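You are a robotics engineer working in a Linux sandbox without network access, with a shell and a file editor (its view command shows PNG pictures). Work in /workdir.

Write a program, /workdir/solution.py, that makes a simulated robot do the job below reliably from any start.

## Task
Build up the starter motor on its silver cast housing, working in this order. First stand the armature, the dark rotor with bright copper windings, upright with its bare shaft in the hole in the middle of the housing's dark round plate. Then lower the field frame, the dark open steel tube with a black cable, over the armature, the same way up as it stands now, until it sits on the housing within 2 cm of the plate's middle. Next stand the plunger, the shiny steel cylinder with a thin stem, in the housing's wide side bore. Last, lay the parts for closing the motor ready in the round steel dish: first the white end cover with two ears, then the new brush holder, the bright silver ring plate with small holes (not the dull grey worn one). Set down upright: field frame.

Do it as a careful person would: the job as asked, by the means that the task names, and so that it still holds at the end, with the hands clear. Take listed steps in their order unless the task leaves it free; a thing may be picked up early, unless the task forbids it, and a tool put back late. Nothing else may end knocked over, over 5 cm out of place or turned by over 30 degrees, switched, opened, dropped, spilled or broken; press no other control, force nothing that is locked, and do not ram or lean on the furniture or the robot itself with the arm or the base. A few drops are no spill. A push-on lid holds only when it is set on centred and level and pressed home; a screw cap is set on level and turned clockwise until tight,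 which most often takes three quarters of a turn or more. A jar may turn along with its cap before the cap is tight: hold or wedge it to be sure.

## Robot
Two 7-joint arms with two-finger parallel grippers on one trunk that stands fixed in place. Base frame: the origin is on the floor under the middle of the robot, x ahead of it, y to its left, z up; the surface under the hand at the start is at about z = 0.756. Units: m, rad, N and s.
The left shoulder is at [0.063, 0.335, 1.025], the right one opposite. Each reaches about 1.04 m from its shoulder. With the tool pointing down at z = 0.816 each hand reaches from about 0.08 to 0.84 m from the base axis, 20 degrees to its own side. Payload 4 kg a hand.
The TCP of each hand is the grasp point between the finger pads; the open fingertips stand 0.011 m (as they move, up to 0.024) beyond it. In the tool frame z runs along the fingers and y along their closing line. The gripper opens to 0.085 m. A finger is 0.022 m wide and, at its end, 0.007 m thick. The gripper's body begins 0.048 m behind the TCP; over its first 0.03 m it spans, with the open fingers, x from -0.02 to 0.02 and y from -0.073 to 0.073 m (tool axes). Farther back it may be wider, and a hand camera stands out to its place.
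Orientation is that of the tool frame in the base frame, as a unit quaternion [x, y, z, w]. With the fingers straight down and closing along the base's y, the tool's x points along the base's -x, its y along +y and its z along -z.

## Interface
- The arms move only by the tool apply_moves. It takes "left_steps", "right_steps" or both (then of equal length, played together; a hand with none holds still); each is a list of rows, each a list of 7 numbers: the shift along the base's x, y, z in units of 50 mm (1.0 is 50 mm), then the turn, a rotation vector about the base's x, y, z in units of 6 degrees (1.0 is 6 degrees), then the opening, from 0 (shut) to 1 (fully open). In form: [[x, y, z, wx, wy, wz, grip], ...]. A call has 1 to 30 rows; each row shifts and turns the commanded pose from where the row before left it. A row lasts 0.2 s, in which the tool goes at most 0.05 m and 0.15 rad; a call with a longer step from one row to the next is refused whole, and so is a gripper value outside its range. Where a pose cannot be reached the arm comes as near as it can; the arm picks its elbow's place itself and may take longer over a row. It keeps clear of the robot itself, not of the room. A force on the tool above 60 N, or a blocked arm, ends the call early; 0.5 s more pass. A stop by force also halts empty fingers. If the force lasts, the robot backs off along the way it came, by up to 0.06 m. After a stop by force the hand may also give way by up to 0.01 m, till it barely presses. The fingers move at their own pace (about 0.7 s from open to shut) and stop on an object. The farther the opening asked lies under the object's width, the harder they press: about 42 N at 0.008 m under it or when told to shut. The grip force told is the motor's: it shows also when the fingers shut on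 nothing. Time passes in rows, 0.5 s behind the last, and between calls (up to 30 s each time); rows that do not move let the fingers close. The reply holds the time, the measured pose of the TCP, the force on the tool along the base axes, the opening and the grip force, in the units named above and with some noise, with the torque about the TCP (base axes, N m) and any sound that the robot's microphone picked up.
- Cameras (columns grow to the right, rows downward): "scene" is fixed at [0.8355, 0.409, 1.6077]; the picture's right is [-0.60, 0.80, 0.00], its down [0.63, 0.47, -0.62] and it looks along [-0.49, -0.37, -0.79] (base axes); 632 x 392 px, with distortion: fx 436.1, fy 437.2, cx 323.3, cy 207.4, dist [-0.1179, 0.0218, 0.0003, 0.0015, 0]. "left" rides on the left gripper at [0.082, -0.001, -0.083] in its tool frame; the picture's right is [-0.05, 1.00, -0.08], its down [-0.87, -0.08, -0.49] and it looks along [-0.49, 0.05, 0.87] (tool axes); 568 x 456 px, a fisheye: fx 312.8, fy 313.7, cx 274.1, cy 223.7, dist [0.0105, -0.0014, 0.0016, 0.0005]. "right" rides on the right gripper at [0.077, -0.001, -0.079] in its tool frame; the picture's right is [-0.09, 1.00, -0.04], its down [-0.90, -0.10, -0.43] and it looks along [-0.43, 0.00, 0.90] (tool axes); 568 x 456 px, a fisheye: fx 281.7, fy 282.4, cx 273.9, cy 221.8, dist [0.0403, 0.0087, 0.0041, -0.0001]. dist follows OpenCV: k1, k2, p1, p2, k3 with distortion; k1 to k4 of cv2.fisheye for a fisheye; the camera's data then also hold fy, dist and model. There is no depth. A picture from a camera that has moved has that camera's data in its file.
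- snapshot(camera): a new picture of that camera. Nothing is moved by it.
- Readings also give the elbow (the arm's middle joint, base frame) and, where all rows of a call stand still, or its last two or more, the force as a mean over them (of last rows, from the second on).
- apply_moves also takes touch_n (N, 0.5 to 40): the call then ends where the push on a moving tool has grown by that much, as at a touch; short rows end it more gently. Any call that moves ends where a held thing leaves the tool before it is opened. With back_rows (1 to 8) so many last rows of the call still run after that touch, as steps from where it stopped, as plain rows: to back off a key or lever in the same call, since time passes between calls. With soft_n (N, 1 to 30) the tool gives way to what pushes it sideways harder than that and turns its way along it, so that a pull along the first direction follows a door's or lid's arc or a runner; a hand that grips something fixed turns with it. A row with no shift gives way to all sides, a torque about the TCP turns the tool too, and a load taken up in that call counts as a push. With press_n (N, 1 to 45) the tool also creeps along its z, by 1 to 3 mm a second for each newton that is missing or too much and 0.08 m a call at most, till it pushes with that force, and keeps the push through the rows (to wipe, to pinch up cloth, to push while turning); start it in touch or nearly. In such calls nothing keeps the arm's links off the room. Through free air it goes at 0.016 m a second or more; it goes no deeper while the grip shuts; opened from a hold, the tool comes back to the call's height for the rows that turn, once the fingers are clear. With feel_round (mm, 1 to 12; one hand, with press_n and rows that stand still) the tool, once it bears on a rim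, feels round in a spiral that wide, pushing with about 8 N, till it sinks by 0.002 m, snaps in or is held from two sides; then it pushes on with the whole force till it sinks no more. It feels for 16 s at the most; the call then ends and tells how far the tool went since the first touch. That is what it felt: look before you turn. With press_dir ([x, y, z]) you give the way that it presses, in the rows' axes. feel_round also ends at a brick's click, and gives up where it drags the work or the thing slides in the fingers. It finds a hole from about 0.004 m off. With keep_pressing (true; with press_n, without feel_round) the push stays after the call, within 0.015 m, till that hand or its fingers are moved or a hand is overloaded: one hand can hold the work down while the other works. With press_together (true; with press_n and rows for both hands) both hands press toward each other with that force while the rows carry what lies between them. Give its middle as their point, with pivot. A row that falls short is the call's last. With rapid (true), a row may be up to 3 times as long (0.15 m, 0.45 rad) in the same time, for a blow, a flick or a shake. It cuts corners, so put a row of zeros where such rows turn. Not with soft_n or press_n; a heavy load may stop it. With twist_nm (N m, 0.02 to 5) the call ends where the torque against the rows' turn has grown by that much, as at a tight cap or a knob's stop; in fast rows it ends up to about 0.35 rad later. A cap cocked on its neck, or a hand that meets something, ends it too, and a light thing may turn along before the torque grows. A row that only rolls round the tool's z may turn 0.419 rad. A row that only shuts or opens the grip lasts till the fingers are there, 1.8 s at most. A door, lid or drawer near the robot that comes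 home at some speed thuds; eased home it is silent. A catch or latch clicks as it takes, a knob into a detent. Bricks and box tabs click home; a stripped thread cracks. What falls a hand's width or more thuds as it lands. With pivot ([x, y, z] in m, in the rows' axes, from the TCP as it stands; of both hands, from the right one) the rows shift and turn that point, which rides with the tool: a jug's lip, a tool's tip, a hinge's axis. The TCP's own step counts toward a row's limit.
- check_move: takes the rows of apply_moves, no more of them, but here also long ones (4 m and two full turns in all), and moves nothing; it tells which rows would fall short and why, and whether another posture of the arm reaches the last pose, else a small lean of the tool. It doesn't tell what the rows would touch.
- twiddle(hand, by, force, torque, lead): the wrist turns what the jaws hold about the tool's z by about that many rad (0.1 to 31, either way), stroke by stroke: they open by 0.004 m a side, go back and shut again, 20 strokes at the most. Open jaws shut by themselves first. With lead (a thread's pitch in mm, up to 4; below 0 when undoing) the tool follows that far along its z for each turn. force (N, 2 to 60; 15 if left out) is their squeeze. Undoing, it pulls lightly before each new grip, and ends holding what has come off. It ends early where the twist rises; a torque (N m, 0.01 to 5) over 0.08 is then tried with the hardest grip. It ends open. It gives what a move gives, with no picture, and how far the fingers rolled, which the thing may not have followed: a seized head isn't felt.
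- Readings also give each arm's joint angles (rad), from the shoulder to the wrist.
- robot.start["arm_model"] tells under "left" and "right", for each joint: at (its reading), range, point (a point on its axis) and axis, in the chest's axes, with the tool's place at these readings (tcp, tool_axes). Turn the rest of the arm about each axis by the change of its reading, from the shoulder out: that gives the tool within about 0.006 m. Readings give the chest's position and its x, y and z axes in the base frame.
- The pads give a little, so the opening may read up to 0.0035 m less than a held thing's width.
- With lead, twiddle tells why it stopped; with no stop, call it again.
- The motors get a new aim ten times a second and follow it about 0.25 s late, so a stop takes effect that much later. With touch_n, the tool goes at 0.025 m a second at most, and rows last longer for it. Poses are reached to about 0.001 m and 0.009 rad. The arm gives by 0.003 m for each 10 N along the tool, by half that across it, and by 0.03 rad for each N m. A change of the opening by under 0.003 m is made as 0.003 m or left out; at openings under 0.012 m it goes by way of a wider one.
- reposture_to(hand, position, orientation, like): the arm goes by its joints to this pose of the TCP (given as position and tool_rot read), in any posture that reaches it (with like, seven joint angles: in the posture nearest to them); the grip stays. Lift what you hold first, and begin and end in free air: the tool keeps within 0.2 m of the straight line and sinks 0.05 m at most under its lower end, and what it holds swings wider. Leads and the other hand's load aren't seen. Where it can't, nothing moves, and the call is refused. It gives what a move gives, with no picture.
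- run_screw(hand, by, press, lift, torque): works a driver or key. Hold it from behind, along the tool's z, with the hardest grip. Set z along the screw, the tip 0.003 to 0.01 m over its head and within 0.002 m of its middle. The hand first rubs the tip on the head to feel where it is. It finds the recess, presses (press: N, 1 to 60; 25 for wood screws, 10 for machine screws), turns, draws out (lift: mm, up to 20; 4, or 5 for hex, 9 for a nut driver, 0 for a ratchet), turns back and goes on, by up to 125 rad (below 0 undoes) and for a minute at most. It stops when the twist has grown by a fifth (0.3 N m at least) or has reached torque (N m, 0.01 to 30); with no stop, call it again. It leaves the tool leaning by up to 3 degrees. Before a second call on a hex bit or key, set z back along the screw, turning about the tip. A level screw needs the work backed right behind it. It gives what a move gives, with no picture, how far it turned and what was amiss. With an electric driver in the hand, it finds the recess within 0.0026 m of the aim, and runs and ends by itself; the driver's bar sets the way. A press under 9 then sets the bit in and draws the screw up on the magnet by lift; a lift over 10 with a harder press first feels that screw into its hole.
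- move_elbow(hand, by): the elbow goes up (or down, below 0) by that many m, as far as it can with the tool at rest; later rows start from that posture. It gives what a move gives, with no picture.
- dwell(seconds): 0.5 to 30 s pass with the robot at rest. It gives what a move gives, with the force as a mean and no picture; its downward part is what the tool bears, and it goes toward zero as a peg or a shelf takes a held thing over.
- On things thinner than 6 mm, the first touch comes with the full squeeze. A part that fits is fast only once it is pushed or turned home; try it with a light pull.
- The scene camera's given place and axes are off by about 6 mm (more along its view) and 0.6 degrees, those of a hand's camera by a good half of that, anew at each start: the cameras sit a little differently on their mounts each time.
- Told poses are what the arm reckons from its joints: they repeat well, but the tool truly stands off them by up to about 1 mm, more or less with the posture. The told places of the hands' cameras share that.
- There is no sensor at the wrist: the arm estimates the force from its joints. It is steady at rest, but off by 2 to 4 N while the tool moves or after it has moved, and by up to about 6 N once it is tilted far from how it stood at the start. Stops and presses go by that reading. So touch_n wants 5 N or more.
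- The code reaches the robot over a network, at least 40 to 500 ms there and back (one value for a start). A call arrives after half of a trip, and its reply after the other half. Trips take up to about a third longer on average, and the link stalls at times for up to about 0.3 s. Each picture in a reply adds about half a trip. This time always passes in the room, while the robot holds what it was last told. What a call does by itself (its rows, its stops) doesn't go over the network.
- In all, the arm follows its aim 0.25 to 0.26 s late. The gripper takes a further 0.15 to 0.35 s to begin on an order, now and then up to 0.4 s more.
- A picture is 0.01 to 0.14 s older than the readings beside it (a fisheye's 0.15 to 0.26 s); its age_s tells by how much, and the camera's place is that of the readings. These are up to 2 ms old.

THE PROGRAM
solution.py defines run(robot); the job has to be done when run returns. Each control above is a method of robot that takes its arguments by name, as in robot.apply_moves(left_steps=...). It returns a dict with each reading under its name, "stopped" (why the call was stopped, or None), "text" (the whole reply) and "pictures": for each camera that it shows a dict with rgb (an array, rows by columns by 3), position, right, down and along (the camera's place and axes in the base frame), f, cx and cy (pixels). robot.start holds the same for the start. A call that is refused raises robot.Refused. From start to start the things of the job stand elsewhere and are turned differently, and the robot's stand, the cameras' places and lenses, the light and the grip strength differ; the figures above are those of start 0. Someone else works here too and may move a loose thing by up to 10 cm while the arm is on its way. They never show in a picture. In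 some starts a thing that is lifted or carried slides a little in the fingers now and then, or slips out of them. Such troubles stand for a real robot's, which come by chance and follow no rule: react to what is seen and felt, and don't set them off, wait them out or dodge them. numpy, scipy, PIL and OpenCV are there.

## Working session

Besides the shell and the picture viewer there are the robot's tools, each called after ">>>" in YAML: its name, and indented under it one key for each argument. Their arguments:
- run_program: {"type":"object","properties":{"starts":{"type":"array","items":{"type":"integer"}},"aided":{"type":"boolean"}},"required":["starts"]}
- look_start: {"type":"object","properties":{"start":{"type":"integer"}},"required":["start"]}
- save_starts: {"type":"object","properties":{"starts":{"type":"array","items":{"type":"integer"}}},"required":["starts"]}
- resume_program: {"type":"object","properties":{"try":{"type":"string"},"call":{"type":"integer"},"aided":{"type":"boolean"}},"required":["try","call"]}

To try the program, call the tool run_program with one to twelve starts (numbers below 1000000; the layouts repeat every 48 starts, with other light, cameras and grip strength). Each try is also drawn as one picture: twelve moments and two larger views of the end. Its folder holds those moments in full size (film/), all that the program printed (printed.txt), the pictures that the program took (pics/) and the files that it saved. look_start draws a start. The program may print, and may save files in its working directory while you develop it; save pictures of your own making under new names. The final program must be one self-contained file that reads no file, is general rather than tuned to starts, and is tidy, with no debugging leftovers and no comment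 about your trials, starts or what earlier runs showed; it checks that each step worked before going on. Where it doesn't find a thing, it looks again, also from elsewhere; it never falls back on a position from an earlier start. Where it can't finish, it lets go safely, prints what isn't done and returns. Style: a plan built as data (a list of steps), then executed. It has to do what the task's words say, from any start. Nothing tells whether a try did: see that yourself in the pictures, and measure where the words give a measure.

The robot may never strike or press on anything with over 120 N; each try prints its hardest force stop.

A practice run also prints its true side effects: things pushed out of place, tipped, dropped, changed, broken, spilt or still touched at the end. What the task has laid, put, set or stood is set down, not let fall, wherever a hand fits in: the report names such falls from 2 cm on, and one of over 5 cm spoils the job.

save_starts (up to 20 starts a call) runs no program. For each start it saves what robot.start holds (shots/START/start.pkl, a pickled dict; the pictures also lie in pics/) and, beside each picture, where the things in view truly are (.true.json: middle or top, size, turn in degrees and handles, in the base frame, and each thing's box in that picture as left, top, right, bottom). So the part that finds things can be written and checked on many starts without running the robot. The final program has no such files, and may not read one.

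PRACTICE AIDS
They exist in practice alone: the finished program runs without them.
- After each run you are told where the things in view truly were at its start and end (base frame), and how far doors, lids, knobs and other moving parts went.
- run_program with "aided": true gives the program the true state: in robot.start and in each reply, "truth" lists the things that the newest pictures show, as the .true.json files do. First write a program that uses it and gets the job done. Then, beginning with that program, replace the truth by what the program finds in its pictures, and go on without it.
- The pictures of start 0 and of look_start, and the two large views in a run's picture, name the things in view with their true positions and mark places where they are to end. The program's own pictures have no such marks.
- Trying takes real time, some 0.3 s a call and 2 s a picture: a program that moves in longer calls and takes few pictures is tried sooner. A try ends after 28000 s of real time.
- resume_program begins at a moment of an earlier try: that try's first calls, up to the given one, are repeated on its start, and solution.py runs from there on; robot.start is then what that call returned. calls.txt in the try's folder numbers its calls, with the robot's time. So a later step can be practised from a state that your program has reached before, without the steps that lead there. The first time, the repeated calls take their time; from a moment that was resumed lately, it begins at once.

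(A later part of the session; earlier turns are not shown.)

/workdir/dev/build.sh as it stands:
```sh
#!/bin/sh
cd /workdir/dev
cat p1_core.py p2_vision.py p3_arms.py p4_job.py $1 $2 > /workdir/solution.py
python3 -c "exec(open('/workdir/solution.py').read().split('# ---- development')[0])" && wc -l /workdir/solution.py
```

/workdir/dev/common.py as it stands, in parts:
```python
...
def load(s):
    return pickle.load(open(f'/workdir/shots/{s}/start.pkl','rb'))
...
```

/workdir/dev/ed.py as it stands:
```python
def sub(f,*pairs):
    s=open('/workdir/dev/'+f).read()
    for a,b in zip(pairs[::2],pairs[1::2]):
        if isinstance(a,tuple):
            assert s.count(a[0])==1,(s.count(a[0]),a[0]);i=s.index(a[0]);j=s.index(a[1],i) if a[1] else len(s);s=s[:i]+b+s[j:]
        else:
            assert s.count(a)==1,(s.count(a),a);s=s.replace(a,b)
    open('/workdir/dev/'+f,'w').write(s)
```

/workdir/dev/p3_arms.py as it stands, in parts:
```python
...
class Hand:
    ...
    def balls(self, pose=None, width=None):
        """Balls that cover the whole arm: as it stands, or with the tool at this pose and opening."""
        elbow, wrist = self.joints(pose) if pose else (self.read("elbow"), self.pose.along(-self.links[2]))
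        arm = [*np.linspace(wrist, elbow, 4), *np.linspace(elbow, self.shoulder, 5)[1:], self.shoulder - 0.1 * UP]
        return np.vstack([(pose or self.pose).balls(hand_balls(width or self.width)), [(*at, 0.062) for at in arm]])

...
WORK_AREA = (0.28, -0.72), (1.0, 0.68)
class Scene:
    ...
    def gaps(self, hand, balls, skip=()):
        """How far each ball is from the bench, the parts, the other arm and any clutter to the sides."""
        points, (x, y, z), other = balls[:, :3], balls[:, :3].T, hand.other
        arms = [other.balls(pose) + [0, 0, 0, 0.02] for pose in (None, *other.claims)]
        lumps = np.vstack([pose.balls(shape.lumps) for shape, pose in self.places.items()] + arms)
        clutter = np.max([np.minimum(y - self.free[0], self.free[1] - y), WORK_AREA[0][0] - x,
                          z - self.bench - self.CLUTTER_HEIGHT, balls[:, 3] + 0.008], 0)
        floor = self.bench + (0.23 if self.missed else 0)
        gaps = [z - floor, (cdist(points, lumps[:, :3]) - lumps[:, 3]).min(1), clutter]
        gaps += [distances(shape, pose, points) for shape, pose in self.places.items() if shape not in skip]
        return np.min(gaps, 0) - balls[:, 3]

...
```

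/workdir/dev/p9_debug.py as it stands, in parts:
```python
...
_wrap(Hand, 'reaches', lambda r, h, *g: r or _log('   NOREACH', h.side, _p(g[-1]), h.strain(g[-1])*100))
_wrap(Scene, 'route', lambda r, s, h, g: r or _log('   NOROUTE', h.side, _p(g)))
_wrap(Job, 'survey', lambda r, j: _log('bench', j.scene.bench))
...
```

>>> run_program:
  starts: [0,2,3,21,26,5]
  aided: true

```text
start 0: the program ran to its end; ended at 0 s after 0 calls; force stops 0; side effects: none; picture: runs/013_start0/film.png
truly, at the start (base frame, m): armature middle [0.485, -0.312, 0.861], turned -4.0 degrees; housing bearing bore top [0.553, -0.092, 0.796], turned -84.0 degrees; field frame middle [0.545, 0.143, 0.823], turned -160.0 degrees; field frame seat top [0.553, -0.092, 0.838], turned -84.0 degrees; solenoid plunger middle [0.431, -0.201, 0.767], turned -83.0 degrees; end cover middle [0.563, 0.299, 0.775], turned 100.0 degrees; screw dish top [0.408, 0.341, 0.77], turned -44.0 degrees; brush holder middle [0.388, 0.121, 0.765], turned -43.0 degrees; field lead middle [0.484, 0.164, 0.797]; drive housing middle [0.53, -0.048, 0.799], turned -84.0 degrees; number two carbon brush middle [0.402, 0.136, 0.764], slid to -0.0 (shut 0.0, open 0.007); steel parts dish middle [0.408, 0.341, 0.777], turned -44.0 degrees
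truly, at the end (base frame, m): armature middle [0.485, -0.312, 0.861], turned -4.0 degrees; housing bearing bore top [0.553, -0.092, 0.796], turned -84.0 degrees; field frame middle [0.545, 0.143, 0.823], turned -160.0 degrees; field frame seat top [0.553, -0.092, 0.838], turned -84.0 degrees; solenoid plunger middle [0.431, -0.201, 0.767], turned -83.0 degrees; end cover middle [0.563, 0.299, 0.775], turned 100.0 degrees; screw dish top [0.408, 0.341, 0.77], turned -44.0 degrees; brush holder middle [0.388, 0.121, 0.765], turned -43.0 degrees; field lead middle [0.484, 0.164, 0.797]; drive housing middle [0.53, -0.048, 0.799], turned -84.0 degrees; number two carbon brush middle [0.402, 0.136, 0.764], slid to -0.0 (shut 0.0, open 0.007); steel parts dish middle [0.408, 0.341, 0.777], turned -44.0 degrees
truly, parts that move: number two carbon brush slides from 0 (shut) to 7 (open) mm: -0 at the start, -0 to -0 on the way, -0 at the end
); r = f(*a, **k); _D['dt'] = _time.process_time() - t
                                  ~^^^^^^^^^
  File "solution.py", line 927, in survey
    self.withdraw(hand.other)
    ~~~~~~~~~~~~~^^^^^^^^^^^^
  File "solution.py", line 919, in withdraw
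    self.travel(hand, hand.home, least=-0.015)
    ~~~~~~~~~~~^^^^^^^^^^^^^^^^^^^^^^^^^^^^^^^
  File "solution.py", line 911, in travel
    route = self.scene.route(hand, goal, least)
  File "solution.py", line 1225, in g
    if after: after(r, *a, **k)
              ~~~~~^^^^^^^^^^^^
TypeError: <lambda>() takes 4 positional arguments but 5 were given

start 2: the program ran to its end; ended at 0 s after 0 calls; force stops 0; side effects: none; picture: runs/013_start2/film.png
truly, at the start (base frame, m): armature middle [0.491, -0.474, 0.861], turned 11.0 degrees; housing bearing bore top [0.601, -0.178, 0.795], turned -95.0 degrees; field frame middle [0.641, 0.096, 0.823], turned -95.0 degrees; field frame seat top [0.601, -0.178, 0.837], turned -95.0 degrees; solenoid plunger middle [0.46, -0.261, 0.767], turned -94.0 degrees; plunger bore top [0.568, -0.068, 0.773], turned -95.0 degrees; end cover middle [0.722, 0.231, 0.774], turned -100.0 degrees; screw dish top [0.528, 0.337, 0.769], turned -135.0 degrees; brush holder middle [0.503, 0.03, 0.765], turned -50.0 degrees; drive housing middle [0.588, -0.13, 0.798], turned -95.0 degrees; number three carbon brush middle [0.49, 0.046, 0.764], slid to -0.0 (shut 0.0, open 0.007); field lead middle [0.595, 0.05, 0.797]; number two carbon brush middle [0.519, 0.043, 0.764], slid to -0.0 (shut 0.0, open 0.007); steel parts dish middle [0.528, 0.337, 0.776], turned -135.0 degrees
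truly, at the end (base frame, m): armature middle [0.491, -0.474, 0.861], turned 11.0 degrees; housing bearing bore top [0.601, -0.178, 0.795], turned -95.0 degrees; field frame middle [0.641, 0.096, 0.823], turned -95.0 degrees; field frame seat top [0.601, -0.178, 0.837], turned -95.0 degrees; solenoid plunger middle [0.46, -0.261, 0.767], turned -94.0 degrees; plunger bore top [0.568, -0.068, 0.773], turned -95.0 degrees; end cover middle [0.722, 0.231, 0.774], turned -100.0 degrees; screw dish top [0.528, 0.337, 0.769], turned -135.0 degrees; brush holder middle [0.503, 0.03, 0.765], turned -50.0 degrees; drive housing middle [0.588, -0.13, 0.798], turned -95.0 degrees; number three carbon brush middle [0.49, 0.046, 0.764], slid to -0.0 (shut 0.0, open 0.007); field lead middle [0.595, 0.05, 0.797]; number two carbon brush middle [0.519, 0.043, 0.764], slid to -0.0 (shut 0.0, open 0.007); steel parts dish middle [0.528, 0.337, 0.776], turned -135.0 degrees
truly, parts that move: number three carbon brush slides from 0 (shut) to 7 (open) mm: -0 at the start, -0 to -0 on the way, -0 at the end; number two carbon brush slides from 0 (shut) to 7 (open) mm: -0 at the start, -0 to -0 on the way, -0 at the end
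); r = f(*a, **k); _D['dt'] = _time.process_time() - t
                                  ~^^^^^^^^^
  File "solution.py", line 927, in survey
    self.withdraw(hand.other)
    ~~~~~~~~~~~~~^^^^^^^^^^^^
  File "solution.py", line 919, in withdraw
    self.travel(hand, hand.home, least=-0.015)
    ~~~~~~~~~~~^^^^^^^^^^^^^^^^^^^^^^^^^^^^^^^
  File "solution.py", line 911, in travel
    route = self.scene.route(hand, goal, least)
  File "solution.py", line 1225, in g
    if after: after(r, *a, **k)
              ~~~~~^^^^^^^^^^^^
TypeError: <lambda>() takes 4 positional arguments but 5 were given

start 3: the program ran to its end; ended at 0 s after 0 calls; force stops 0; side effects: none; picture: runs/013_start3/film.png
truly, at the start (base frame, m): armature middle [0.486, -0.228, 0.864], turned 8.0 degrees; housing bearing bore top [0.625, -0.048, 0.799], turned -87.0 degrees; field frame middle [0.621, 0.229, 0.826], turned -87.0 degrees; field frame seat top [0.625, -0.048, 0.841], turned -87.0 degrees; solenoid plunger middle [0.498, -0.151, 0.77], turned -85.0 degrees; end cover middle [0.692, 0.368, 0.778], turned -178.0 degrees; screw dish top [0.489, 0.254, 0.773], turned -84.0 degrees; brush holder middle [0.449, 0.045, 0.768], turned 0.0 degrees; drive housing middle [0.604, -0.002, 0.802], turned -87.0 degrees; number one carbon brush middle [0.47, 0.045, 0.767], slid to -0.0 (shut 0.0, open 0.007); number two carbon brush middle [0.449, 0.066, 0.767], slid to -0.0 (shut 0.0, open 0.007); field lead middle [0.584, 0.176, 0.8]; steel parts dish middle [0.489, 0.254, 0.78], turned -84.0 degrees
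truly, at the end (base frame, m): armature middle [0.486, -0.228, 0.864], turned 8.0 degrees; housing bearing bore top [0.625, -0.048, 0.799], turned -87.0 degrees; field frame middle [0.621, 0.229, 0.826], turned -87.0 degrees; field frame seat top [0.625, -0.048, 0.841], turned -87.0 degrees; solenoid plunger middle [0.498, -0.151, 0.77], turned -85.0 degrees; end cover middle [0.692, 0.368, 0.778], turned -178.0 degrees; screw dish top [0.489, 0.254, 0.773], turned -84.0 degrees; brush holder middle [0.449, 0.045, 0.768], turned 0.0 degrees; drive housing middle [0.604, -0.002, 0.802], turned -87.0 degrees; number one carbon brush middle [0.47, 0.045, 0.767], slid to -0.0 (shut 0.0, open 0.007); number two carbon brush middle [0.449, 0.066, 0.767], slid to -0.0 (shut 0.0, open 0.007); field lead middle [0.584, 0.176, 0.8]; steel parts dish middle [0.489, 0.254, 0.78], turned -84.0 degrees
truly, parts that move: number one carbon brush slides from 0 (shut) to 7 (open) mm: -0 at the start, -0 to -0 on the way, -0 at the end; number two carbon brush slides from 0 (shut) to 7 (open) mm: -0 at the start, -0 to -0 on the way, -0 at the end
); r = f(*a, **k); _D['dt'] = _time.process_time() - t
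                                  ~^^^^^^^^^
  File "solution.py", line 927, in survey
    self.withdraw(hand.other)
    ~~~~~~~~~~~~~^^^^^^^^^^^^
  File "solution.py", line 919, in withdraw
    self.travel(hand, hand.home, least=-0.015)
    ~~~~~~~~~~~^^^^^^^^^^^^^^^^^^^^^^^^^^^^^^^
  File "solution.py", line 911, in travel
    route = self.scene.route(hand, goal, least)
  File "solution.py", line 1225, in g
    if after: after(r, *a, **k)
              ~~~~~^^^^^^^^^^^^
TypeError: <lambda>() takes 4 positional arguments but 5 were given

start 21: the program ran to its end; ended at 0 s after 0 calls; force stops 0; side effects: none; picture: runs/013_start21/film.png
truly, at the start (base frame, m): armature middle [0.41, -0.451, 0.867], turned -151.0 degrees; housing bearing bore top [0.6, -0.22, 0.801], turned -97.0 degrees; field frame middle [0.64, 0.092, 0.829], turned 174.0 degrees; field frame seat top [0.6, -0.22, 0.843], turned -97.0 degrees; solenoid plunger middle [0.457, -0.3, 0.772], turned -95.0 degrees; end cover middle [0.719, 0.187, 0.78], turned -98.0 degrees; screw dish top [0.577, 0.316, 0.775], turned -159.0 degrees; brush holder middle [0.539, 0.043, 0.771], turned 93.0 degrees; drive housing middle [0.587, -0.172, 0.804], turned -97.0 degrees; number one carbon brush middle [0.538, 0.064, 0.77], slid to -0.0 (shut 0.0, open 0.007); field lead middle [0.593, 0.137, 0.802]; number four carbon brush middle [0.56, 0.044, 0.77], slid to -0.0 (shut 0.0, open 0.007)
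truly, at the end (base frame, m): armature middle [0.41, -0.451, 0.867], turned -151.0 degrees; housing bearing bore top [0.6, -0.22, 0.801], turned -97.0 degrees; field frame middle [0.64, 0.092, 0.829], turned 174.0 degrees; field frame seat top [0.6, -0.22, 0.843], turned -97.0 degrees; solenoid plunger middle [0.457, -0.3, 0.772], turned -95.0 degrees; end cover middle [0.719, 0.187, 0.78], turned -98.0 degrees; screw dish top [0.577, 0.316, 0.775], turned -159.0 degrees; brush holder middle [0.539, 0.043, 0.771], turned 93.0 degrees; drive housing middle [0.587, -0.172, 0.804], turned -97.0 degrees; number one carbon brush middle [0.538, 0.064, 0.77], slid to -0.0 (shut 0.0, open 0.007); field lead middle [0.593, 0.137, 0.802]; number four carbon brush middle [0.56, 0.044, 0.77], slid to -0.0 (shut 0.0, open 0.007)
truly, parts that move: number one carbon brush slides from 0 (shut) to 7 (open) mm: -0 at the start, -0 to -0 on the way, -0 at the end; number four carbon brush slides from 0 (shut) to 7 (open) mm: -0 at the start, -0 to -0 on the way, -0 at the end
); r = f(*a, **k); _D['dt'] = _time.process_time() - t
                                  ~^^^^^^^^^
  File "solution.py", line 927, in survey
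    self.withdraw(hand.other)
    ~~~~~~~~~~~~~^^^^^^^^^^^^
  File "solution.py", line 919, in withdraw
    self.travel(hand, hand.home, least=-0.015)
    ~~~~~~~~~~~^^^^^^^^^^^^^^^^^^^^^^^^^^^^^^^
  File "solution.py", line 911, in travel
    route = self.scene.route(hand, goal, least)
  File "solution.py", line 1225, in g
    if after: after(r, *a, **k)
              ~~~~~^^^^^^^^^^^^
TypeError: <lambda>() takes 4 positional arguments but 5 were given

start 26: the program ran to its end; ended at 0 s after 0 calls; force stops 0; side effects: none; picture: runs/013_start26/film.png
truly, at the start (base frame, m): armature middle [0.553, -0.443, 0.857], turned 34.0 degrees; field frame middle [0.64, 0.067, 0.819], turned -71.0 degrees; field frame seat top [0.603, -0.173, 0.833], turned -95.0 degrees; solenoid plunger middle [0.463, -0.257, 0.763], turned -93.0 degrees; plunger bore top [0.568, -0.063, 0.769], turned -95.0 degrees; end cover middle [0.89, 0.357, 0.77], turned 123.0 degrees; screw dish top [0.556, 0.255, 0.765], turned -82.0 degrees; brush holder middle [0.482, 0.082, 0.761], turned -109.0 degrees; drive housing middle [0.589, -0.125, 0.794], turned -95.0 degrees; number three carbon brush middle [0.488, 0.102, 0.76], slid to -0.0 (shut 0.0, open 0.007); field lead middle [0.618, 0.006, 0.793]
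truly, at the end (base frame, m): armature middle [0.553, -0.443, 0.857], turned 34.0 degrees; field frame middle [0.64, 0.067, 0.819], turned -71.0 degrees; field frame seat top [0.603, -0.173, 0.833], turned -95.0 degrees; solenoid plunger middle [0.463, -0.257, 0.763], turned -93.0 degrees; plunger bore top [0.568, -0.063, 0.769], turned -95.0 degrees; end cover middle [0.89, 0.357, 0.77], turned 123.0 degrees; screw dish top [0.556, 0.255, 0.765], turned -82.0 degrees; brush holder middle [0.482, 0.082, 0.761], turned -109.0 degrees; drive housing middle [0.589, -0.125, 0.794], turned -95.0 degrees; number three carbon brush middle [0.488, 0.102, 0.76], slid to -0.0 (shut 0.0, open 0.007); field lead middle [0.618, 0.006, 0.793]
truly, parts that move: number three carbon brush slides from 0 (shut) to 7 (open) mm: -0 at the start, -0 to -0 on the way, -0 at the end
); r = f(*a, **k); _D['dt'] = _time.process_time() - t
                                  ~^^^^^^^^^
  File "solution.py", line 927, in survey
    self.withdraw(hand.other)
    ~~~~~~~~~~~~~^^^^^^^^^^^^
  File "solution.py", line 919, in withdraw
    self.travel(hand, hand.home, least=-0.015)
    ~~~~~~~~~~~^^^^^^^^^^^^^^^^^^^^^^^^^^^^^^^
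  File "solution.py", line 911, in travel
    route = self.scene.route(hand, goal, least)
  File "solution.py", line 1225, in g
    if after: after(r, *a, **k)
              ~~~~~^^^^^^^^^^^^
TypeError: <lambda>() takes 4 positional arguments but 5 were given

start 5: the program ran to its end; ended at 0 s after 0 calls; force stops 0; side effects: none; picture: runs/013_start5/film.png
truly, at the start (base frame, m): armature middle [0.628, -0.272, 0.858], turned -54.0 degrees; housing bearing bore top [0.577, -0.117, 0.792], turned -88.0 degrees; field frame middle [0.601, 0.161, 0.82], turned 116.0 degrees; field frame seat top [0.577, -0.117, 0.834], turned -88.0 degrees; solenoid plunger middle [0.448, -0.218, 0.764], turned -86.0 degrees; plunger bore top [0.529, -0.012, 0.77], turned -88.0 degrees; end cover middle [0.642, 0.302, 0.772], turned -93.0 degrees; screw dish top [0.43, 0.382, 0.766], turned 96.0 degrees; brush holder middle [0.441, 0.103, 0.762], turned 50.0 degrees; drive housing middle [0.557, -0.071, 0.795], turned -88.0 degrees; number two carbon brush middle [0.425, 0.117, 0.761], slid to -0.0 (shut 0.0, open 0.007); number one carbon brush middle [0.455, 0.119, 0.761], slid to -0.0 (shut 0.0, open 0.007); steel parts dish middle [0.43, 0.382, 0.773], turned 96.0 degrees; field lead middle [0.616, 0.224, 0.794]
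truly, at the end (base frame, m): armature middle [0.628, -0.272, 0.858], turned -54.0 degrees; housing bearing bore top [0.577, -0.117, 0.792], turned -88.0 degrees; field frame middle [0.601, 0.161, 0.82], turned 116.0 degrees; field frame seat top [0.577, -0.117, 0.834], turned -88.0 degrees; solenoid plunger middle [0.448, -0.218, 0.764], turned -86.0 degrees; plunger bore top [0.529, -0.012, 0.77], turned -88.0 degrees; end cover middle [0.642, 0.302, 0.772], turned -93.0 degrees; screw dish top [0.43, 0.382, 0.766], turned 96.0 degrees; brush holder middle [0.441, 0.103, 0.762], turned 50.0 degrees; drive housing middle [0.557, -0.071, 0.795], turned -88.0 degrees; number two carbon brush middle [0.425, 0.117, 0.761], slid to -0.0 (shut 0.0, open 0.007); number one carbon brush middle [0.455, 0.119, 0.761], slid to -0.0 (shut 0.0, open 0.007); steel parts dish middle [0.43, 0.382, 0.773], turned 96.0 degrees; field lead middle [0.616, 0.224, 0.794]
truly, parts that move: number two carbon brush slides from 0 (shut) to 7 (open) mm: -0 at the start, -0 to -0 on the way, -0 at the end; number one carbon brush slides from 0 (shut) to 7 (open) mm: -0 at the start, -0 to -0 on the way, -0 at the end
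); r = f(*a, **k); _D['dt'] = _time.process_time() - t
                                  ~^^^^^^^^^
  File "solution.py", line 927, in survey
    self.withdraw(hand.other)
    ~~~~~~~~~~~~~^^^^^^^^^^^^
  File "solution.py", line 919, in withdraw
    self.travel(hand, hand.home, least=-0.015)
    ~~~~~~~~~~~^^^^^^^^^^^^^^^^^^^^^^^^^^^^^^^
  File "solution.py", line 911, in travel
    route = self.scene.route(hand, goal, least)
  File "solution.py", line 1225, in g
    if after: after(r, *a, **k)
              ~~~~~^^^^^^^^^^^^
TypeError: <lambda>() takes 4 positional arguments but 5 were given
```

```bash
cd /workdir/dev; sed -i "s/_wrap(Scene, 'route', lambda r, s, h, g:/_wrap(Scene, 'route', lambda r, s, h, g, *a:/" p9_debug.py; cat > smoke.py <<'E'
# runs /workdir/solution.py on a fake robot with recorded pictures
import sys,os,glob,json,pickle,runpy,numpy as np,cv2
from scipy.spatial.transform import Rotation
D='/workdir/runs/'+(sys.argv[1] if len(sys.argv)>1 else '009_start0')
P=[(f,json.load(open(f[:-4]+'.json'))) for f in sorted(glob.glob(D+'/pics/*.png'))]
os.makedirs('/tmp/smoke',exist_ok=True);os.chdir('/tmp/smoke')
class Robot:
    class Refused(Exception): pass
    def __init__(s):
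        s.start=pickle.load(open('/workdir/shots/0/start.pkl','rb'));s.r={k:v for k,v in s.start.items() if k!='pictures'};s.o={'left':.085,'right':.085};s.i=0
    def check_move(s,**k): return {}
    def move_elbow(s,hand,by): return {**s.r,'stopped':None}
    def snapshot(s,camera):
        at=np.array(s.r[camera+'_position'])+Rotation.from_quat(s.r[camera+'_tool_rot']).apply([.08,0,-.08])
        s.i=min((i for i,(f,p) in enumerate(P) if camera in f),key=lambda i:np.linalg.norm(P[i][1]['position']-at)+.004*abs(i-s.i))
        f,p=P[s.i];return {**s.r,'pictures':{camera:{**p,'rgb':cv2.imread(f)[...,::-1]}}}
    def apply_moves(s,left_steps=None,right_steps=None,**k):
        side='left' if left_steps else 'right';stop=None;json.dumps([left_steps,right_steps,k])
        for n,row in enumerate(left_steps or right_steps):
            assert np.linalg.norm(row[:3])<=1 and np.linalg.norm(row[3:6])*6<=8.59 and 0<=row[6]<=1,row
            s.r[side+'_position']=np.array(s.r[side+'_position'])+.05*np.array(row[:3])
            s.r[side+'_tool_rot']=(Rotation.from_rotvec(np.array(row[3:6])*6,degrees=True)*Rotation.from_quat(s.r[side+'_tool_rot'])).as_quat()
            o=row[6]*.085
            if abs(o-s.o[side])>1e-6: s.r[side+'_gripper_width']=o+(.015 if abs(s.o[side]-o-.021)<1e-4 else 0)
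            s.o[side]=o;s.r['t']+=.2
            if k.get('touch_n') and abs(row[2])<.03 and n==4: stop='as was asked';break
        s.r[side+'_elbow']=[.15,.335 if side=='left' else -.335,1.43]
        return {**s.r,'stopped':stop}
runpy.run_path('/workdir/solution.py')['run'](Robot())
E
./build.sh p9_debug.py; time python3 smoke.py; cat > sum.sh <<'E'
#!/bin/sh
# sum.sh RUN_startS : key lines
grep -v '^ *[0-9.]* *[lr] ' /workdir/runs/$1/log.txt | awk '/bench/{p=1} p' | grep -v "look${2:-\\|TRUTH}" | sed 's/  */ /g; s/\[ /[/g' | cut -c1-150
E
chmod +x sum.sh; grep 'STEP\|TROUBLE\|Error' /tmp/smoke/log.txt | head -20
```

```text
1272 /workdir/solution.py
stand the armature in the hole of the housing's plate: the left arm has no free way
stand the armature in the hole of the housing's plate: the left arm has no free way
stand the armature in the hole of the housing's plate: the left arm has no free way
stand the armature in the hole of the housing's plate: the left arm has no free way
stand the armature in the hole of the housing's plate: the left arm has no free way
stand the armature in the hole of the housing's plate: the left arm has no free way
giving up: it did not work in 6 attempts
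the hands are not clear: the right arm has no free way
not done: stand the armature in the hole of the housing's plate
not done: lower the field frame over the armature
not done: stand the plunger in the side bore
not done: lay the end cover in the dish
not done: lay the new brush holder in the dish
  42.0 STEP 0 armature call 32
  72.6 TROUBLE the left arm has no free way []
  72.6 TROUBLE the left arm has no free way []
  72.6 TROUBLE the left arm has no free way []
  72.6 TROUBLE the left arm has no free way []
  72.6 TROUBLE the left arm has no free way []
  72.6 TROUBLE the left arm has no free way []
  72.6 TROUBLE it did not work in 6 attempts []
  72.6 TROUBLE the right arm has no free way []
real	0m15.460s
user	0m16.758s
sys	0m0.783s
```

```bash
cd /workdir/dev; python3 - <<'E'
from ed import sub
sub('p3_arms.py',
('        clutter = np.max(','        gaps += [dist'),
'''        inside = np.zeros_like(y) if self.missed else np.minimum(y - self.free[0], self.free[1] - y)
        unknown = np.max([inside, WORK_AREA[0][0] - x, z - self.bench - self.CLUTTER_HEIGHT, balls[:, 3] + 0.008], 0)
        gaps = [z - self.bench, (cdist(points, lumps[:, :3]) - lumps[:, 3]).min(1), unknown]
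''',
'"""How far each ball is from the bench, the parts, the other arm and any clutter to the sides."""',
'''"""How far each ball is from the bench, the parts, the other arm and where unknown things may stand.

        That is to both sides of the job, and anywhere while a thing is missing.
        """''')
E
./build.sh p9_debug.py; time python3 smoke.py;  grep 'STEP\|TROUBLE\|Error\|ERROR\|SEARCH' /tmp/smoke/log.txt | head -20
```

```text
1274 /workdir/solution.py
giving up: it did not work in 6 attempts
not done: stand the armature in the hole of the housing's plate
not done: lower the field frame over the armature
not done: stand the plunger in the side bore
not done: lay the end cover in the dish
not done: lay the new brush holder in the dish
  42.0 STEP 0 armature call 32
  72.6 SEARCH armature
 113.8 SEARCH armature
 155.0 SEARCH armature
 196.2 SEARCH armature
 237.4 SEARCH armature
 278.6 SEARCH armature
 290.2 TROUBLE it did not work in 6 attempts []
real	0m32.613s
user	0m33.827s
sys	0m0.885s
```

```bash
cd /workdir/dev; awk '$1>41 && $1<115' /tmp/smoke/log.txt | grep -v ' [lr] ' | cut -c1-160
```

```text
  42.0    look 13 right
  42.0 bundle 667 [-1.5 -2.2 -0.9 -2.2  3.  -1.6] [ -1.5  -2.1 -10.8   0.3  -1.6   4.1]
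  42.0 settle housing [552.9 -91.5 757.3] z[-0.  -0.  57.3] x-0 [0.77, 0.21, 0.2, 0.17] 0.2s
  42.0 settle side bore [498.7  10.  757.3] z[-0.   0.  57.3] x-0 [0.79, 0.22] 0.1s
  42.0 settle field frame [553.2 146.5 757.3] z[-0.  -0.  57.3] x177 [0.76, 0.37, 0.36, 0.29, 0.26, 0.26] 0.7s
  42.0 settle armature [ 484.8 -311.1  757.3] z[-0.  -0.  57.3] x0 [0.72, 0.41, 0.35, 0.23, 0.21, 0.2] 1.0s
  42.0 settle end cover [562.8 299.6 757.3] z[-0.   0.  57.3] x99 [0.87, 0.25, 0.22, 0.21] 0.3s
  42.0 settle brush holder [388.6 121.4 757.3] z[ 0.  -0.  57.3] x-0 [0.96, 0.3, 0.29, 0.0] 0.2s
  42.0 settle dish [408.6 340.9 757.3] z[ 0.  -0.  57.3] x0 [0.87, 0.43, 0.36, 0.29] 0.3s
  42.0 settle plunger [ 481.6 -192.3  768.6] z[-56.7  -8.2  -0. ] x8 [0.78, 0.59, 0.45, 0.42, 0.42, 0.41] 0.7s
  42.0 bench 0.7563803072300999
  42.0 STEP 0 armature call 32
  46.4 GRIP armature right 185 -25 [ 478.9 -307.9  955.8] z[ 21.  -12.1 -51.9] x-30 1.0s
  48.8    look 14 right
  48.8    confirm armature [0.73] [ 0.3 -0.6  0. ]
  64.8    look 15 right
  64.8    look 16 left
  64.8    confirm housing [0.76] [ 0.3  0.1 -0. ]
  64.8    hold [-78.2  -0.  183.6] z[ 24.2   0.  -51.9] x-32 -> [-77.8   0.2 185.6] z[ 23.9   0.1 -52.1] x-32 [0.78, 0.78, 0.77, 0.77, 0.52, 0.52]
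  72.6    look 17 left
  72.6    look 18 right
  72.6 settle armature False [0.4, 0.37, 0.36, 0.35, 0.35, 0.34] 0.3s
  72.6 SEARCH armature
  79.4    look 19 right
  83.2    look 20 right
  84.2    look 21 right
  84.2 settle armature [ 484.9 -311.5  756.4] z[-0.  -0.  57.3] x-0 [0.57, 0.42, 0.35, 0.34, 0.34, 0.33] 0.8s
  87.6 GRIP armature right 185 -25 [ 479.1 -308.1  955.8] z[ 21.  -12.1 -51.9] x-30 1.0s
  90.0    look 22 right
  90.0    confirm armature [0.73] [ 0.2 -0.4  0. ]
 106.0    look 23 right
 106.0    look 24 left
 106.0    confirm housing [0.76] [ 0.  0. -0.]
 106.0    hold [-78.2   0.  183.6] z[ 24.2   0.  -51.9] x-32 -> [-78.1   0.1 185.4] z[ 23.9   0.1 -52.1] x-32 [0.78, 0.78, 0.77, 0.77, 0.53, 0.52]
 113.8    look 25 left
 113.8    look 26 right
 113.8 settle armature False [0.4, 0.37, 0.36, 0.36, 0.34, 0.34] 0.3s
 113.8 SEARCH armature
```

>>> run_program:
  starts: [2,21]
  aided: true

```text
start 2: the program ran to its end; ended at 526 s after 302 calls; force stops 0; side effects: none; picture: runs/014_start2/film.png
truly, at the start (base frame, m): armature middle [0.491, -0.474, 0.861], turned 11.0 degrees; housing bearing bore top [0.601, -0.178, 0.795], turned -95.0 degrees; field frame middle [0.641, 0.096, 0.823], turned -95.0 degrees; field frame seat top [0.601, -0.178, 0.837], turned -95.0 degrees; solenoid plunger middle [0.46, -0.261, 0.767], turned -94.0 degrees; plunger bore top [0.568, -0.068, 0.773], turned -95.0 degrees; end cover middle [0.722, 0.231, 0.774], turned -100.0 degrees; screw dish top [0.528, 0.337, 0.769], turned -135.0 degrees; brush holder middle [0.503, 0.03, 0.765], turned -50.0 degrees; drive housing middle [0.588, -0.13, 0.798], turned -95.0 degrees; number three carbon brush middle [0.49, 0.046, 0.764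], slid to -0.0 (shut 0.0, open 0.007); field lead middle [0.595, 0.05, 0.797]; number two carbon brush middle [0.519, 0.043, 0.764], slid to -0.0 (shut 0.0, open 0.007); steel parts dish middle [0.528, 0.337, 0.776], turned -135.0 degrees
truly, at the end (base frame, m): armature middle [0.601, -0.178, 0.901], turned 59.0 degrees; housing bearing bore top [0.601, -0.178, 0.795], turned -95.0 degrees; field frame middle [0.606, -0.184, 0.905], turned -54.0 degrees; field frame seat top [0.601, -0.178, 0.837], turned -95.0 degrees; solenoid plunger middle [0.567, -0.067, 0.824], turned -14.0 degrees; plunger bore top [0.568, -0.068, 0.773], turned -95.0 degrees; end cover middle [0.517, 0.356, 0.788], turned -136.0 degrees; screw dish top [0.527, 0.338, 0.769], turned -135.0 degrees; brush holder middle [0.541, 0.313, 0.795], turned -100.0 degrees; empty pail middle [0.599, 0.6, 0.878], turned 67.0 degrees; empty pail handle middle [0.629, 0.674, 0.909], turned to -0.0 degrees (shut 0.0, open 236.0); number three carbon brush middle [0.544, 0.332, 0.804], slid to -0.0 (shut 0.0, open 0.007); number four carbon brush middle [0.522, 0.313, 0.803], slid to -0.0 (shut 0.0, open 0.007); steel parts dish middle [0.527, 0.338, 0.776], turned -135.0 degrees; field lead middle [0.603, -0.249, 0.878]; number two carbon brush middle [0.56, 0.314, 0.786], slid to -0.0 (shut 0.0, open 0.007)
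truly, parts that move: number three carbon brush slides from 0 (shut) to 7 (open) mm: -0 at the start, -0 to -0 on the way, -0 at the end; number two carbon brush slides from 0 (shut) to 7 (open) mm: -0 at the start, -0 to -0 on the way, -0 at the end; number one carbon brush slides from 0 (shut) to 7 (open) mm: -0 at the start, -0 to -0 on the way, -0 at the end; shift lever turns from 0 (shut) to 25 (open) degrees: -0 at the start, -0 to -0 on the way, -0 at the end; number four carbon brush slides from 0 (shut) to 7 (open) mm: -0 at the start, -0 to -0 on the way, -0 at the end; empty pail handle turns from 0 (shut) to 236 (open) degrees: -0 at the start, -0 to -0 on the way, -0 at the end
stand the armature in the hole of the housing's plate: the armature does not go down into its seat
stand the armature in the hole of the housing's plate: the armature does not go down into its seat
done: stand the armature in the hole of the housing's plate
done: lower the field frame over the armature
done: stand the plunger in the side bore
done: lay the end cover in the dish
done: lay the new brush holder in the dish

start 21: the program ran to its end; ended at 295 s after 157 calls; force stops 0; side effects: none; picture: runs/014_start21/film.png
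truly, at the start (base frame, m): armature middle [0.41, -0.451, 0.867], turned -151.0 degrees; housing bearing bore top [0.6, -0.22, 0.801], turned -97.0 degrees; field frame middle [0.64, 0.092, 0.829], turned 174.0 degrees; field frame seat top [0.6, -0.22, 0.843], turned -97.0 degrees; solenoid plunger middle [0.457, -0.3, 0.772], turned -95.0 degrees; end cover middle [0.719, 0.187, 0.78], turned -98.0 degrees; screw dish top [0.577, 0.316, 0.775], turned -159.0 degrees; brush holder middle [0.539, 0.043, 0.771], turned 93.0 degrees; drive housing middle [0.587, -0.172, 0.804], turned -97.0 degrees; number one carbon brush middle [0.538, 0.064, 0.77], slid to -0.0 (shut 0.0, open 0.007); field lead middle [0.593, 0.137, 0.802]; number four carbon brush middle [0.56, 0.044, 0.77], slid to -0.0 (shut 0.0, open 0.007)
truly, at the end (base frame, m): armature middle [0.6, -0.22, 0.907], turned -64.0 degrees; housing bearing bore top [0.6, -0.22, 0.801], turned -97.0 degrees; field frame middle [0.641, 0.089, 0.829], turned 178.0 degrees; field frame seat top [0.6, -0.22, 0.843], turned -97.0 degrees; solenoid plunger middle [0.457, -0.3, 0.772], turned -95.0 degrees; plunger bore top [0.569, -0.109, 0.779], turned -97.0 degrees; end cover middle [0.719, 0.187, 0.78], turned -98.0 degrees; screw dish top [0.577, 0.316, 0.775], turned -159.0 degrees; brush holder middle [0.539, 0.043, 0.771], turned 93.0 degrees; empty pail handle middle [0.536, 0.591, 0.907], turned to -0.0 degrees (shut 0.0, open 236.0); empty pail middle [0.6, 0.551, 0.878], turned 148.0 degrees
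truly, parts that move: number one carbon brush slides from 0 (shut) to 7 (open) mm: -0 at the start, -0 to -0 on the way, -0 at the end; number four carbon brush slides from 0 (shut) to 7 (open) mm: -0 at the start, -0 to -0 on the way, -0 at the end; empty pail handle turns from 0 (shut) to 236 (open) degrees: -0 at the start, -0 to -0 on the way, -0 at the end; number three carbon brush slides from 0 (shut) to 7 (open) mm: -0 at the start, -0 to -0 on the way, -0 at the end; shift lever turns from 0 (shut) to 25 (open) degrees: -0 at the start, -0 to -0 on the way, -0 at the end; number two carbon brush slides from 0 (shut) to 7 (open) mm: -0 at the start, -0 to -0 on the way, -0 at the end
done: stand the armature in the hole of the housing's plate
lower the field frame over the armature: the fingers met something on their way to the field frame
lower the field frame over the armature: the fingers met something on their way to the field frame
lower the field frame over the armature: the fingers met something on their way to the field frame
lower the field frame over the armature: the fingers met something on their way to the field frame
lower the field frame over the armature: the fingers did not close on the field frame
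lower the field frame over the armature: the fingers met something on their way to the field frame
giving up: it did not work in 6 attempts
not done: lower the field frame over the armature
not done: stand the plunger in the side bore
not done: lay the end cover in the dish
not done: lay the new brush holder in the dish
```

```bash
cd /workdir/dev; ./sum.sh 014_start2 '\|seat \[\|dish \[' | head -70; grep ' T .*foot' ../runs/014_start2/log.txt | awk '{print}' | sed 's/.*F /F /; s/  */ /g' | cut -c1-90 | awk 'NR<6 || NR>19'
```

```text
 54.6 bench 0.7563523351885681
 54.6 STEP 0 armature call 32
 73.9 GRIP armature right 185 -25 [484.8 -470. 955.8] z[21. -12.1 -51.9] x-30 0.8s
 78.1 confirm armature [0.7] [0. -0.3 -0. ]
 78.1 TRUTH armature [0.491, -0.474, 0.861] 11.0 0 [0.755, 0.966]
 102.2 confirm housing [0.76] [1.3 -0.1 0. ]
 102.2 hold [-78.6 -0.5 183.4] z[24.4 0.2 -51.9] x-32 -> [-76.7 -0.4 185.5] z[23.9 0.4 -52.1] x-32 [0.72, 0.63, 0.52, 0.52, 0.49, 0.46]
 102.2 TRUTH armature [0.602, -0.177, 0.963] 57.0 1 [0.857, 1.069]
 184.2 confirm housing [0.74] [-0. -0.1 0. ]
 184.2 hold [-76.7 -0.4 185.5] z[23.9 0.4 -52.1] x-32 -> [-73.2 -0.5 187.2] z[22.8 0.5 -52.6] x-32 [0.73, 0.54, 0.46, 0.45, 0.44, 0.43]
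 184.2 TRUTH armature [0.603, -0.177, 0.964] 58.0 1 [0.858, 1.071]
 266.2 confirm housing [0.77] [-0.2 0. 0. ]
 266.2 hold [-73.2 -0.5 187.2] z[22.8 0.5 -52.6] x-32 -> [-69.9 -0.7 188.4] z[21.7 0.5 -53. ] x-32 [0.67, 0.6, 0.54, 0.52, 0.48, 0.46]
 266.2 TRUTH armature [0.603, -0.178, 0.964] 59.0 1 [0.857, 1.07]
 301.4 settle armature [603.9 -179.1 795.7] z[-1. 0.2 57.3] x45 [0.6, 0.44, 0.43, 0.4, 0.39, 0.38] 0.3s
 301.4 TRUTH armature [0.601, -0.178, 0.901] 59.0 0 [0.795, 1.006]
 301.4 ERROR armature 0.49
 301.4 STEP 1 field frame call 190
 311.0 GRIP field frame right 105 -48 [638.2 103.5 863.9] z[36.9 21.3 -38.3] x30 0.2s
 317.4 confirm field frame [0.67] [-0.2 -0.3 -0. ]
 317.4 TRUTH field frame [0.641, 0.096, 0.823] -95.0 0 [0.755, 0.89]
 346.5 confirm housing [0.73] [-0.3 1.2 0. ]
 346.5 hold [-76.1 2. 76.6] z[42.5 -0.5 -38.5] x159 -> [-77.6 1.8 81.1] z[42.3 -0.5 -38.6] x159 [0.69, 0.69, 0.69, 0.66, 0.63, 0.63]
 346.5 TRUTH field frame [0.606, -0.181, 1.095] -55.0 1 [1.026, 1.163]
 366.9 settle field frame [595.9 -173.4 838.8] z[2.4 -1.8 57.2] x-90 [0.7, 0.5, 0.47, 0.47, 0.46, 0.44] 0.3s
 366.9 TRUTH field frame [0.606, -0.184, 0.905] -54.0 0 [0.837, 0.972]
 366.9 ERROR field frame 0.89
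 366.9 STEP 2 plunger call 220
 378.4 GRIP plunger left 69 -55 [429.7 -257.6 784.5] z[32.8 -2.1 -46.9] x176 0.1s
 385.6 confirm plunger [0.67] [-1.8 1.4 0. ]
 385.6 TRUTH solenoid plunger [0.46, -0.261, 0.767] -94.0 90 [0.755, 0.778]
 412.3 confirm side bore [0.8] [-0.2 -0.2 -0. ]
 412.3 TRUTH drive housing [0.588, -0.13, 0.798] -95.0 0 [0.755, 0.841]
 412.3 hold [-56.2 0.1 60.4] z[47. 0.1 -32.8] x-1 -> [-61.1 0.2 64.3] z[46.7 0.1 -33.2] x-1 [0.71, 0.69, 0.61, 0.61, 0.6, 0.59]
 412.3 TRUTH solenoid plunger [0.569, -0.067, 0.902] -14.0 1 [0.851, 0.952]
 434.1 settle plunger [566.2 -65.3 773.6] z[0.5 -0.7 57.3] x-15 [0.79, 0.64, 0.62, 0.6, 0.6, 0.59] 0.2s
 434.1 TRUTH solenoid plunger [0.567, -0.067, 0.824] -14.0 0 [0.774, 0.875]
 434.1 ERROR plunger 0.32
 434.1 STEP 3 end cover call 254
 443.6 GRIP end cover left 31 0 [720.5 231.4 803.8] z[0. 0. -57.3] x-9 0.2s
 448.9 confirm end cover [0.86] [0.6 -0.8 -0. ]
 448.9 TRUTH end cover [0.722, 0.231, 0.774] -100.0 0 [0.755, 0.793]
 466.2 hold [0.1 0.1 47.7] z[-0.1 0. -57.3] x-90 -> [-0.3 0.4 48.8] z[-0.3 0. -57.3] x-90 [0.85, 0.85, 0.49, 0.48, 0.47, 0.45]
 466.2 TRUTH end cover [0.517, 0.355, 0.845] -136.0 0 [0.826, 0.865]
 479.4 settle end cover [516. 355.8 768.8] z[0.4 0.1 57.3] x45 [0.9, 0.89, 0.89, 0.88, 0.88, 0.88] 0.9s
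 479.4 TRUTH end cover [0.517, 0.356, 0.788] -136.0 0 [0.769, 0.807]
 479.4 ERROR end cover 0.18
 479.4 STEP 4 brush holder call 278
 484.1 GRIP brush holder left 17 0 [502.4 30.4 774.8] z[0. 0. -57.3] x-15 0.8s
 490.2 confirm brush holder [0.95] [0.3 -0.6 -0. ]
 490.2 TRUTH brush holder [0.503, 0.03, 0.765] -50.0 0 [0.755, 0.774]
 507.1 hold [-0.4 -0.7 18.5] z[0.2 -0. -57.3] x-15 -> [-1.6 0.1 19.1] z[0.9 -0. -57.3] x-15 [0.83, 0.45, 0.43, 0.4, 0.39, 0.39]
 507.1 TRUTH brush holder [0.54, 0.314, 0.856] -99.0 32 [0.82, 0.892]
 520.9 settle brush holder [536.2 317.7 789.9] z[23.2 -29. 43.6] x-45 [0.9, 0.89, 0.88, 0.88, 0.88, 0.88] 0.7s
 520.9 TRUTH brush holder [0.541, 0.313, 0.795] -100.0 36 [0.757, 0.834]
 520.9 ERROR brush holder 0.61
 525.9 END
F [ 1. 0.1 -5.4] w31.4 e1/67 foot [ 602. -177.3 837.4] z[ 0.1 0. 57.3] x45 touch
F [ 1.2 -0.7 -8.1] w31.4 e1/67 foot [ 601.9 -177.1 837.5] z[ 0.1 0. 57.3] x45 touch
F [ 1.5 0.1 -7. ] w31.4 e1/67 foot [ 602.7 -177.1 837.5] z[-0. -0.1 57.3] x45 touch
F [ 2. -0.1 -6.2] w31.4 e1/67 foot [ 601.7 -176.5 837.4] z[-0.1 0.3 57.3] x45 touch
F [ 2.4 -0.2 -6.9] w31.4 e1/67 foot [ 601.3 -176.8 837.4] z[ 0.4 -0. 57.3] x45 touch
F [ 1.7 -0.2 -6.6] w31.4 e1/66 foot [ 601.7 -176.9 837.5] z[ 0.1 0.2 57.3] x45 touch
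F [ 1.9 0. -6.2] w31.4 e1/66 foot [ 603.2 -177.4 837.5] z[-0.2 0.2 57.3] x45 touch
F [ 1.9 0.1 -10.4] w31.4 e1/66 foot [ 599.6 -177.1 802.6] z[-0.1 -0.3 57.3] x45 
F [ 2.5 1.2 -7.9] w31.4 e1/66 foot [ 600. -177.2 795.9] z[-0.2 -0.4 57.3] x45 touch
F [ 1.5 -1.3 -15.9] w77.3 e12/58 foot [ 601. -176.5 846.9] z[ 0.1 -0.2 57.3] x-90 
F [ 2.1 -1.3 -14.6] w77.3 e12/58 foot [ 601.2 -176.8 840.3] z[-0.3 0.2 57.3] x-90 touch
F [-1.4 -0.2 -2. ] w22.6 e19/52 foot [567. -66.6 779.8] z[-0. -0.1 57.3] x-15 
F [-0.5 -0.3 -1.5] w22.6 e19/51 foot [567.4 -67. 770.6] z[ 0.1 0.2 57.3] x-15 touch
F [-0.2 -0.4 -0.4] w35.9 e9/60 foot [516.2 355.9 776.3] z[-0.1 0.1 57.3] x45 
F [0.1 1.5 1. ] w35.9 e9/59 foot [516.2 355.6 769.3] z[-0.1 0.2 57.3] x45 touch
F [0.5 1.2 2.2] w73.6 e8/50 foot [537. 319.1 798.3] z[ 15.1 -26.4 48.6] x-43 
F [0.1 0.2 2.7] w73.6 e8/50 foot [537.3 318.4 788.9] z[ 15. -26.4 48.6] x-43 touch
```

```bash
cd /workdir/dev; awk '$1>115 && $1<150' ../runs/014_start21/log.txt | sed 's/  */ /g' | cut -c1-150 | head -24; grep -c . ../runs/014_start21/log.txt
```

```text
 115.5 r 5 [ 594.2 -221.9 1046.5] z[ 22.8 6.4 -52.2] x15 F [ 1.6 0.6 -13.4] w31.6 e0/67 foot [ 599.7 -220.2 845.7] z[ 0.2 -0.1 57.3] x90 
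 116.8 r 3 [ 594.2 -222.1 1048.1] z[ 23. 6.1 -52.1] x15 F [ 1. 1.5 -15.2] w31.6 e0/67 foot [ 600.5 -220.8 847.3] z[-0.1 0. 57.3] x90 
 118.0 r 3 [ 593.6 -221.2 1048.1] z[ 23. 6.1 -52.1] x15 F [ 0.4 1.5 -14.6] w31.6 e0/67 foot [ 599.9 -219.9 847.3] z[-0.1 0. 57.3] x90 
 119.2 r 3 [ 594.4 -221.1 1047.1] z[ 23. 6.1 -52.1] x15 F [ 1.1 1. -13.2] w31.6 e0/67 foot [ 600.7 -219.8 846.3] z[-0.1 0. 57.3] x90 
 120.4 r 3 [ 594.6 -221.8 1047.1] z[ 23. 6.1 -52.1] x15 F [ 0.3 1.2 -13.4] w31.6 e0/67 foot [ 600.9 -220.5 846.3] z[-0.1 0. 57.3] x90 
 121.7 r 3 [ 593.6 -221.5 1047.3] z[ 23. 6.1 -52.1] x15 F [ 0.7 1.3 -13.3] w31.6 e0/67 foot [ 599.9 -220.2 846.5] z[-0.1 0. 57.3] x90 
 122.9 r 3 [ 594.4 -221.6 1047.5] z[ 23. 6.1 -52.1] x15 F [ 0.2 1.1 -12.4] w31.6 e0/67 foot [ 600.7 -220.3 846.7] z[-0.1 0. 57.3] x90 
 124.3 r 10 T [ 594. -221.2 1043.2] z[ 23.1 6.2 -52.1] x15 F [ 1.4 0.9 -9.4] w31.6 e0/67 foot [ 600.7 -219.9 842.4] z[-0.2 0.1 57.3] x90 touch
 125.9 r 5 [ 594. -221.2 1046.6] z[ 23. 6.1 -52.1] x15 F [ -0.4 0.7 -14.4] w31.6 e0/67 foot [ 600.3 -219.9 845.8] z[-0.1 0. 57.3] x90 
 127.1 r 3 [ 593.1 -221.7 1047.5] z[ 23. 6.1 -52.1] x15 F [ -0.4 -1.1 -14.5] w31.6 e0/67 foot [ 599.4 -220.4 846.7] z[-0.1 0. 57.3] x90 
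 128.4 r 3 [ 592.2 -221.8 1047.5] z[ 23. 6.1 -52.1] x15 F [ 0.5 0.1 -13.8] w31.6 e0/67 foot [ 598.5 -220.5 846.7] z[-0.1 0. 57.3] x90 
 129.7 r 10 T [ 591.5 -221.6 1043.4] z[ 23.1 6.2 -52.1] x15 F [ 1.7 0.4 -10.5] w31.6 e0/67 foot [ 598.2 -220.3 842.6] z[-0.2 0.1 57.3] x90 touch
 131.3 r 5 [ 592.4 -221.6 1046.4] z[ 23. 6.1 -52.1] x15 F [ 0.9 0.8 -15.2] w31.6 e0/67 foot [ 598.7 -220.3 845.6] z[-0.1 0. 57.3] x90 
 132.6 r 3 [ 593.1 -220.4 1047.8] z[ 22.8 6.3 -52.2] x15 F [ -0.7 0.7 -15.3] w31.6 e0/67 foot [ 598.6 -219.2 847. ] z[ 0.1 0.1 57.3] x90 
 133.8 r 3 [ 593.8 -221. 1047.3] z[ 22.8 6.3 -52.2] x15 F [ -1.4 1.6 -14.4] w31.6 e0/67 foot [ 599.3 -219.8 846.5] z[ 0.1 0.1 57.3] x90 
 135.1 r 10 T [ 593.8 -221.6 1043.3] z[ 23. 6.4 -52.1] x15 F [ 0.3 -0.1 -11.1] w31.6 e0/67 foot [ 600.2 -220.3 842.5] z[-0.1 0. 57.3] x90 touch
 136.8 r 5 [ 593.6 -221.4 1046.8] z[ 22.8 6.3 -52.2] x15 F [ -0.4 0.5 -16. ] w31.6 e0/67 foot [ 599.1 -220.1 846. ] z[ 0.1 0.1 57.3] x90 
 138.0 r 3 [ 594.1 -222.7 1046.9] z[ 23. 6.4 -52.1] x15 F [ -0.4 1.6 -14.3] w31.6 e0/67 foot [ 600.3 -220.6 846.1] z[-0.1 -0.2 57.3] x90 
 139.2 r 3 [ 593.1 -222.7 1047.2] z[ 23. 6.4 -52.1] x15 F [ -0.4 2. -14. ] w31.6 e0/67 foot [ 599.3 -220.6 846.4] z[-0.1 -0.2 57.3] x90 
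 140.4 r 3 [ 593.2 -223.1 1047.3] z[ 23. 6.4 -52.1] x15 F [ -0.1 0.9 -14.6] w31.6 e0/67 foot [ 599.4 -221. 846.5] z[-0.1 -0.2 57.3] x90 
 143.1 r 10 T [ 593.3 -223.3 1007.6] z[ 23. 6.5 -52.1] x15 F [ -0.5 0.4 -11.6] w31.6 e0/67 foot [ 599.5 -220.8 806.8] z[-0. -0.3 57.3] x90 
 146.0 r 12 T [ 592.7 -223.6 1001.5] z[ 23.1 6.5 -52. ] x14 F [ 0.1 2.2 -9.1] w31.6 e1/67 foot [ 599.3 -221. 800.7] z[-0.1 -0.3 57.3] x90 touch
 147.7 r 4 [ 593. -223.1 1001.4] z[ 23.1 6.5 -52. ] x15 F [ 1.1 0.9 -0.3] w35.2 e1/67 
185
```

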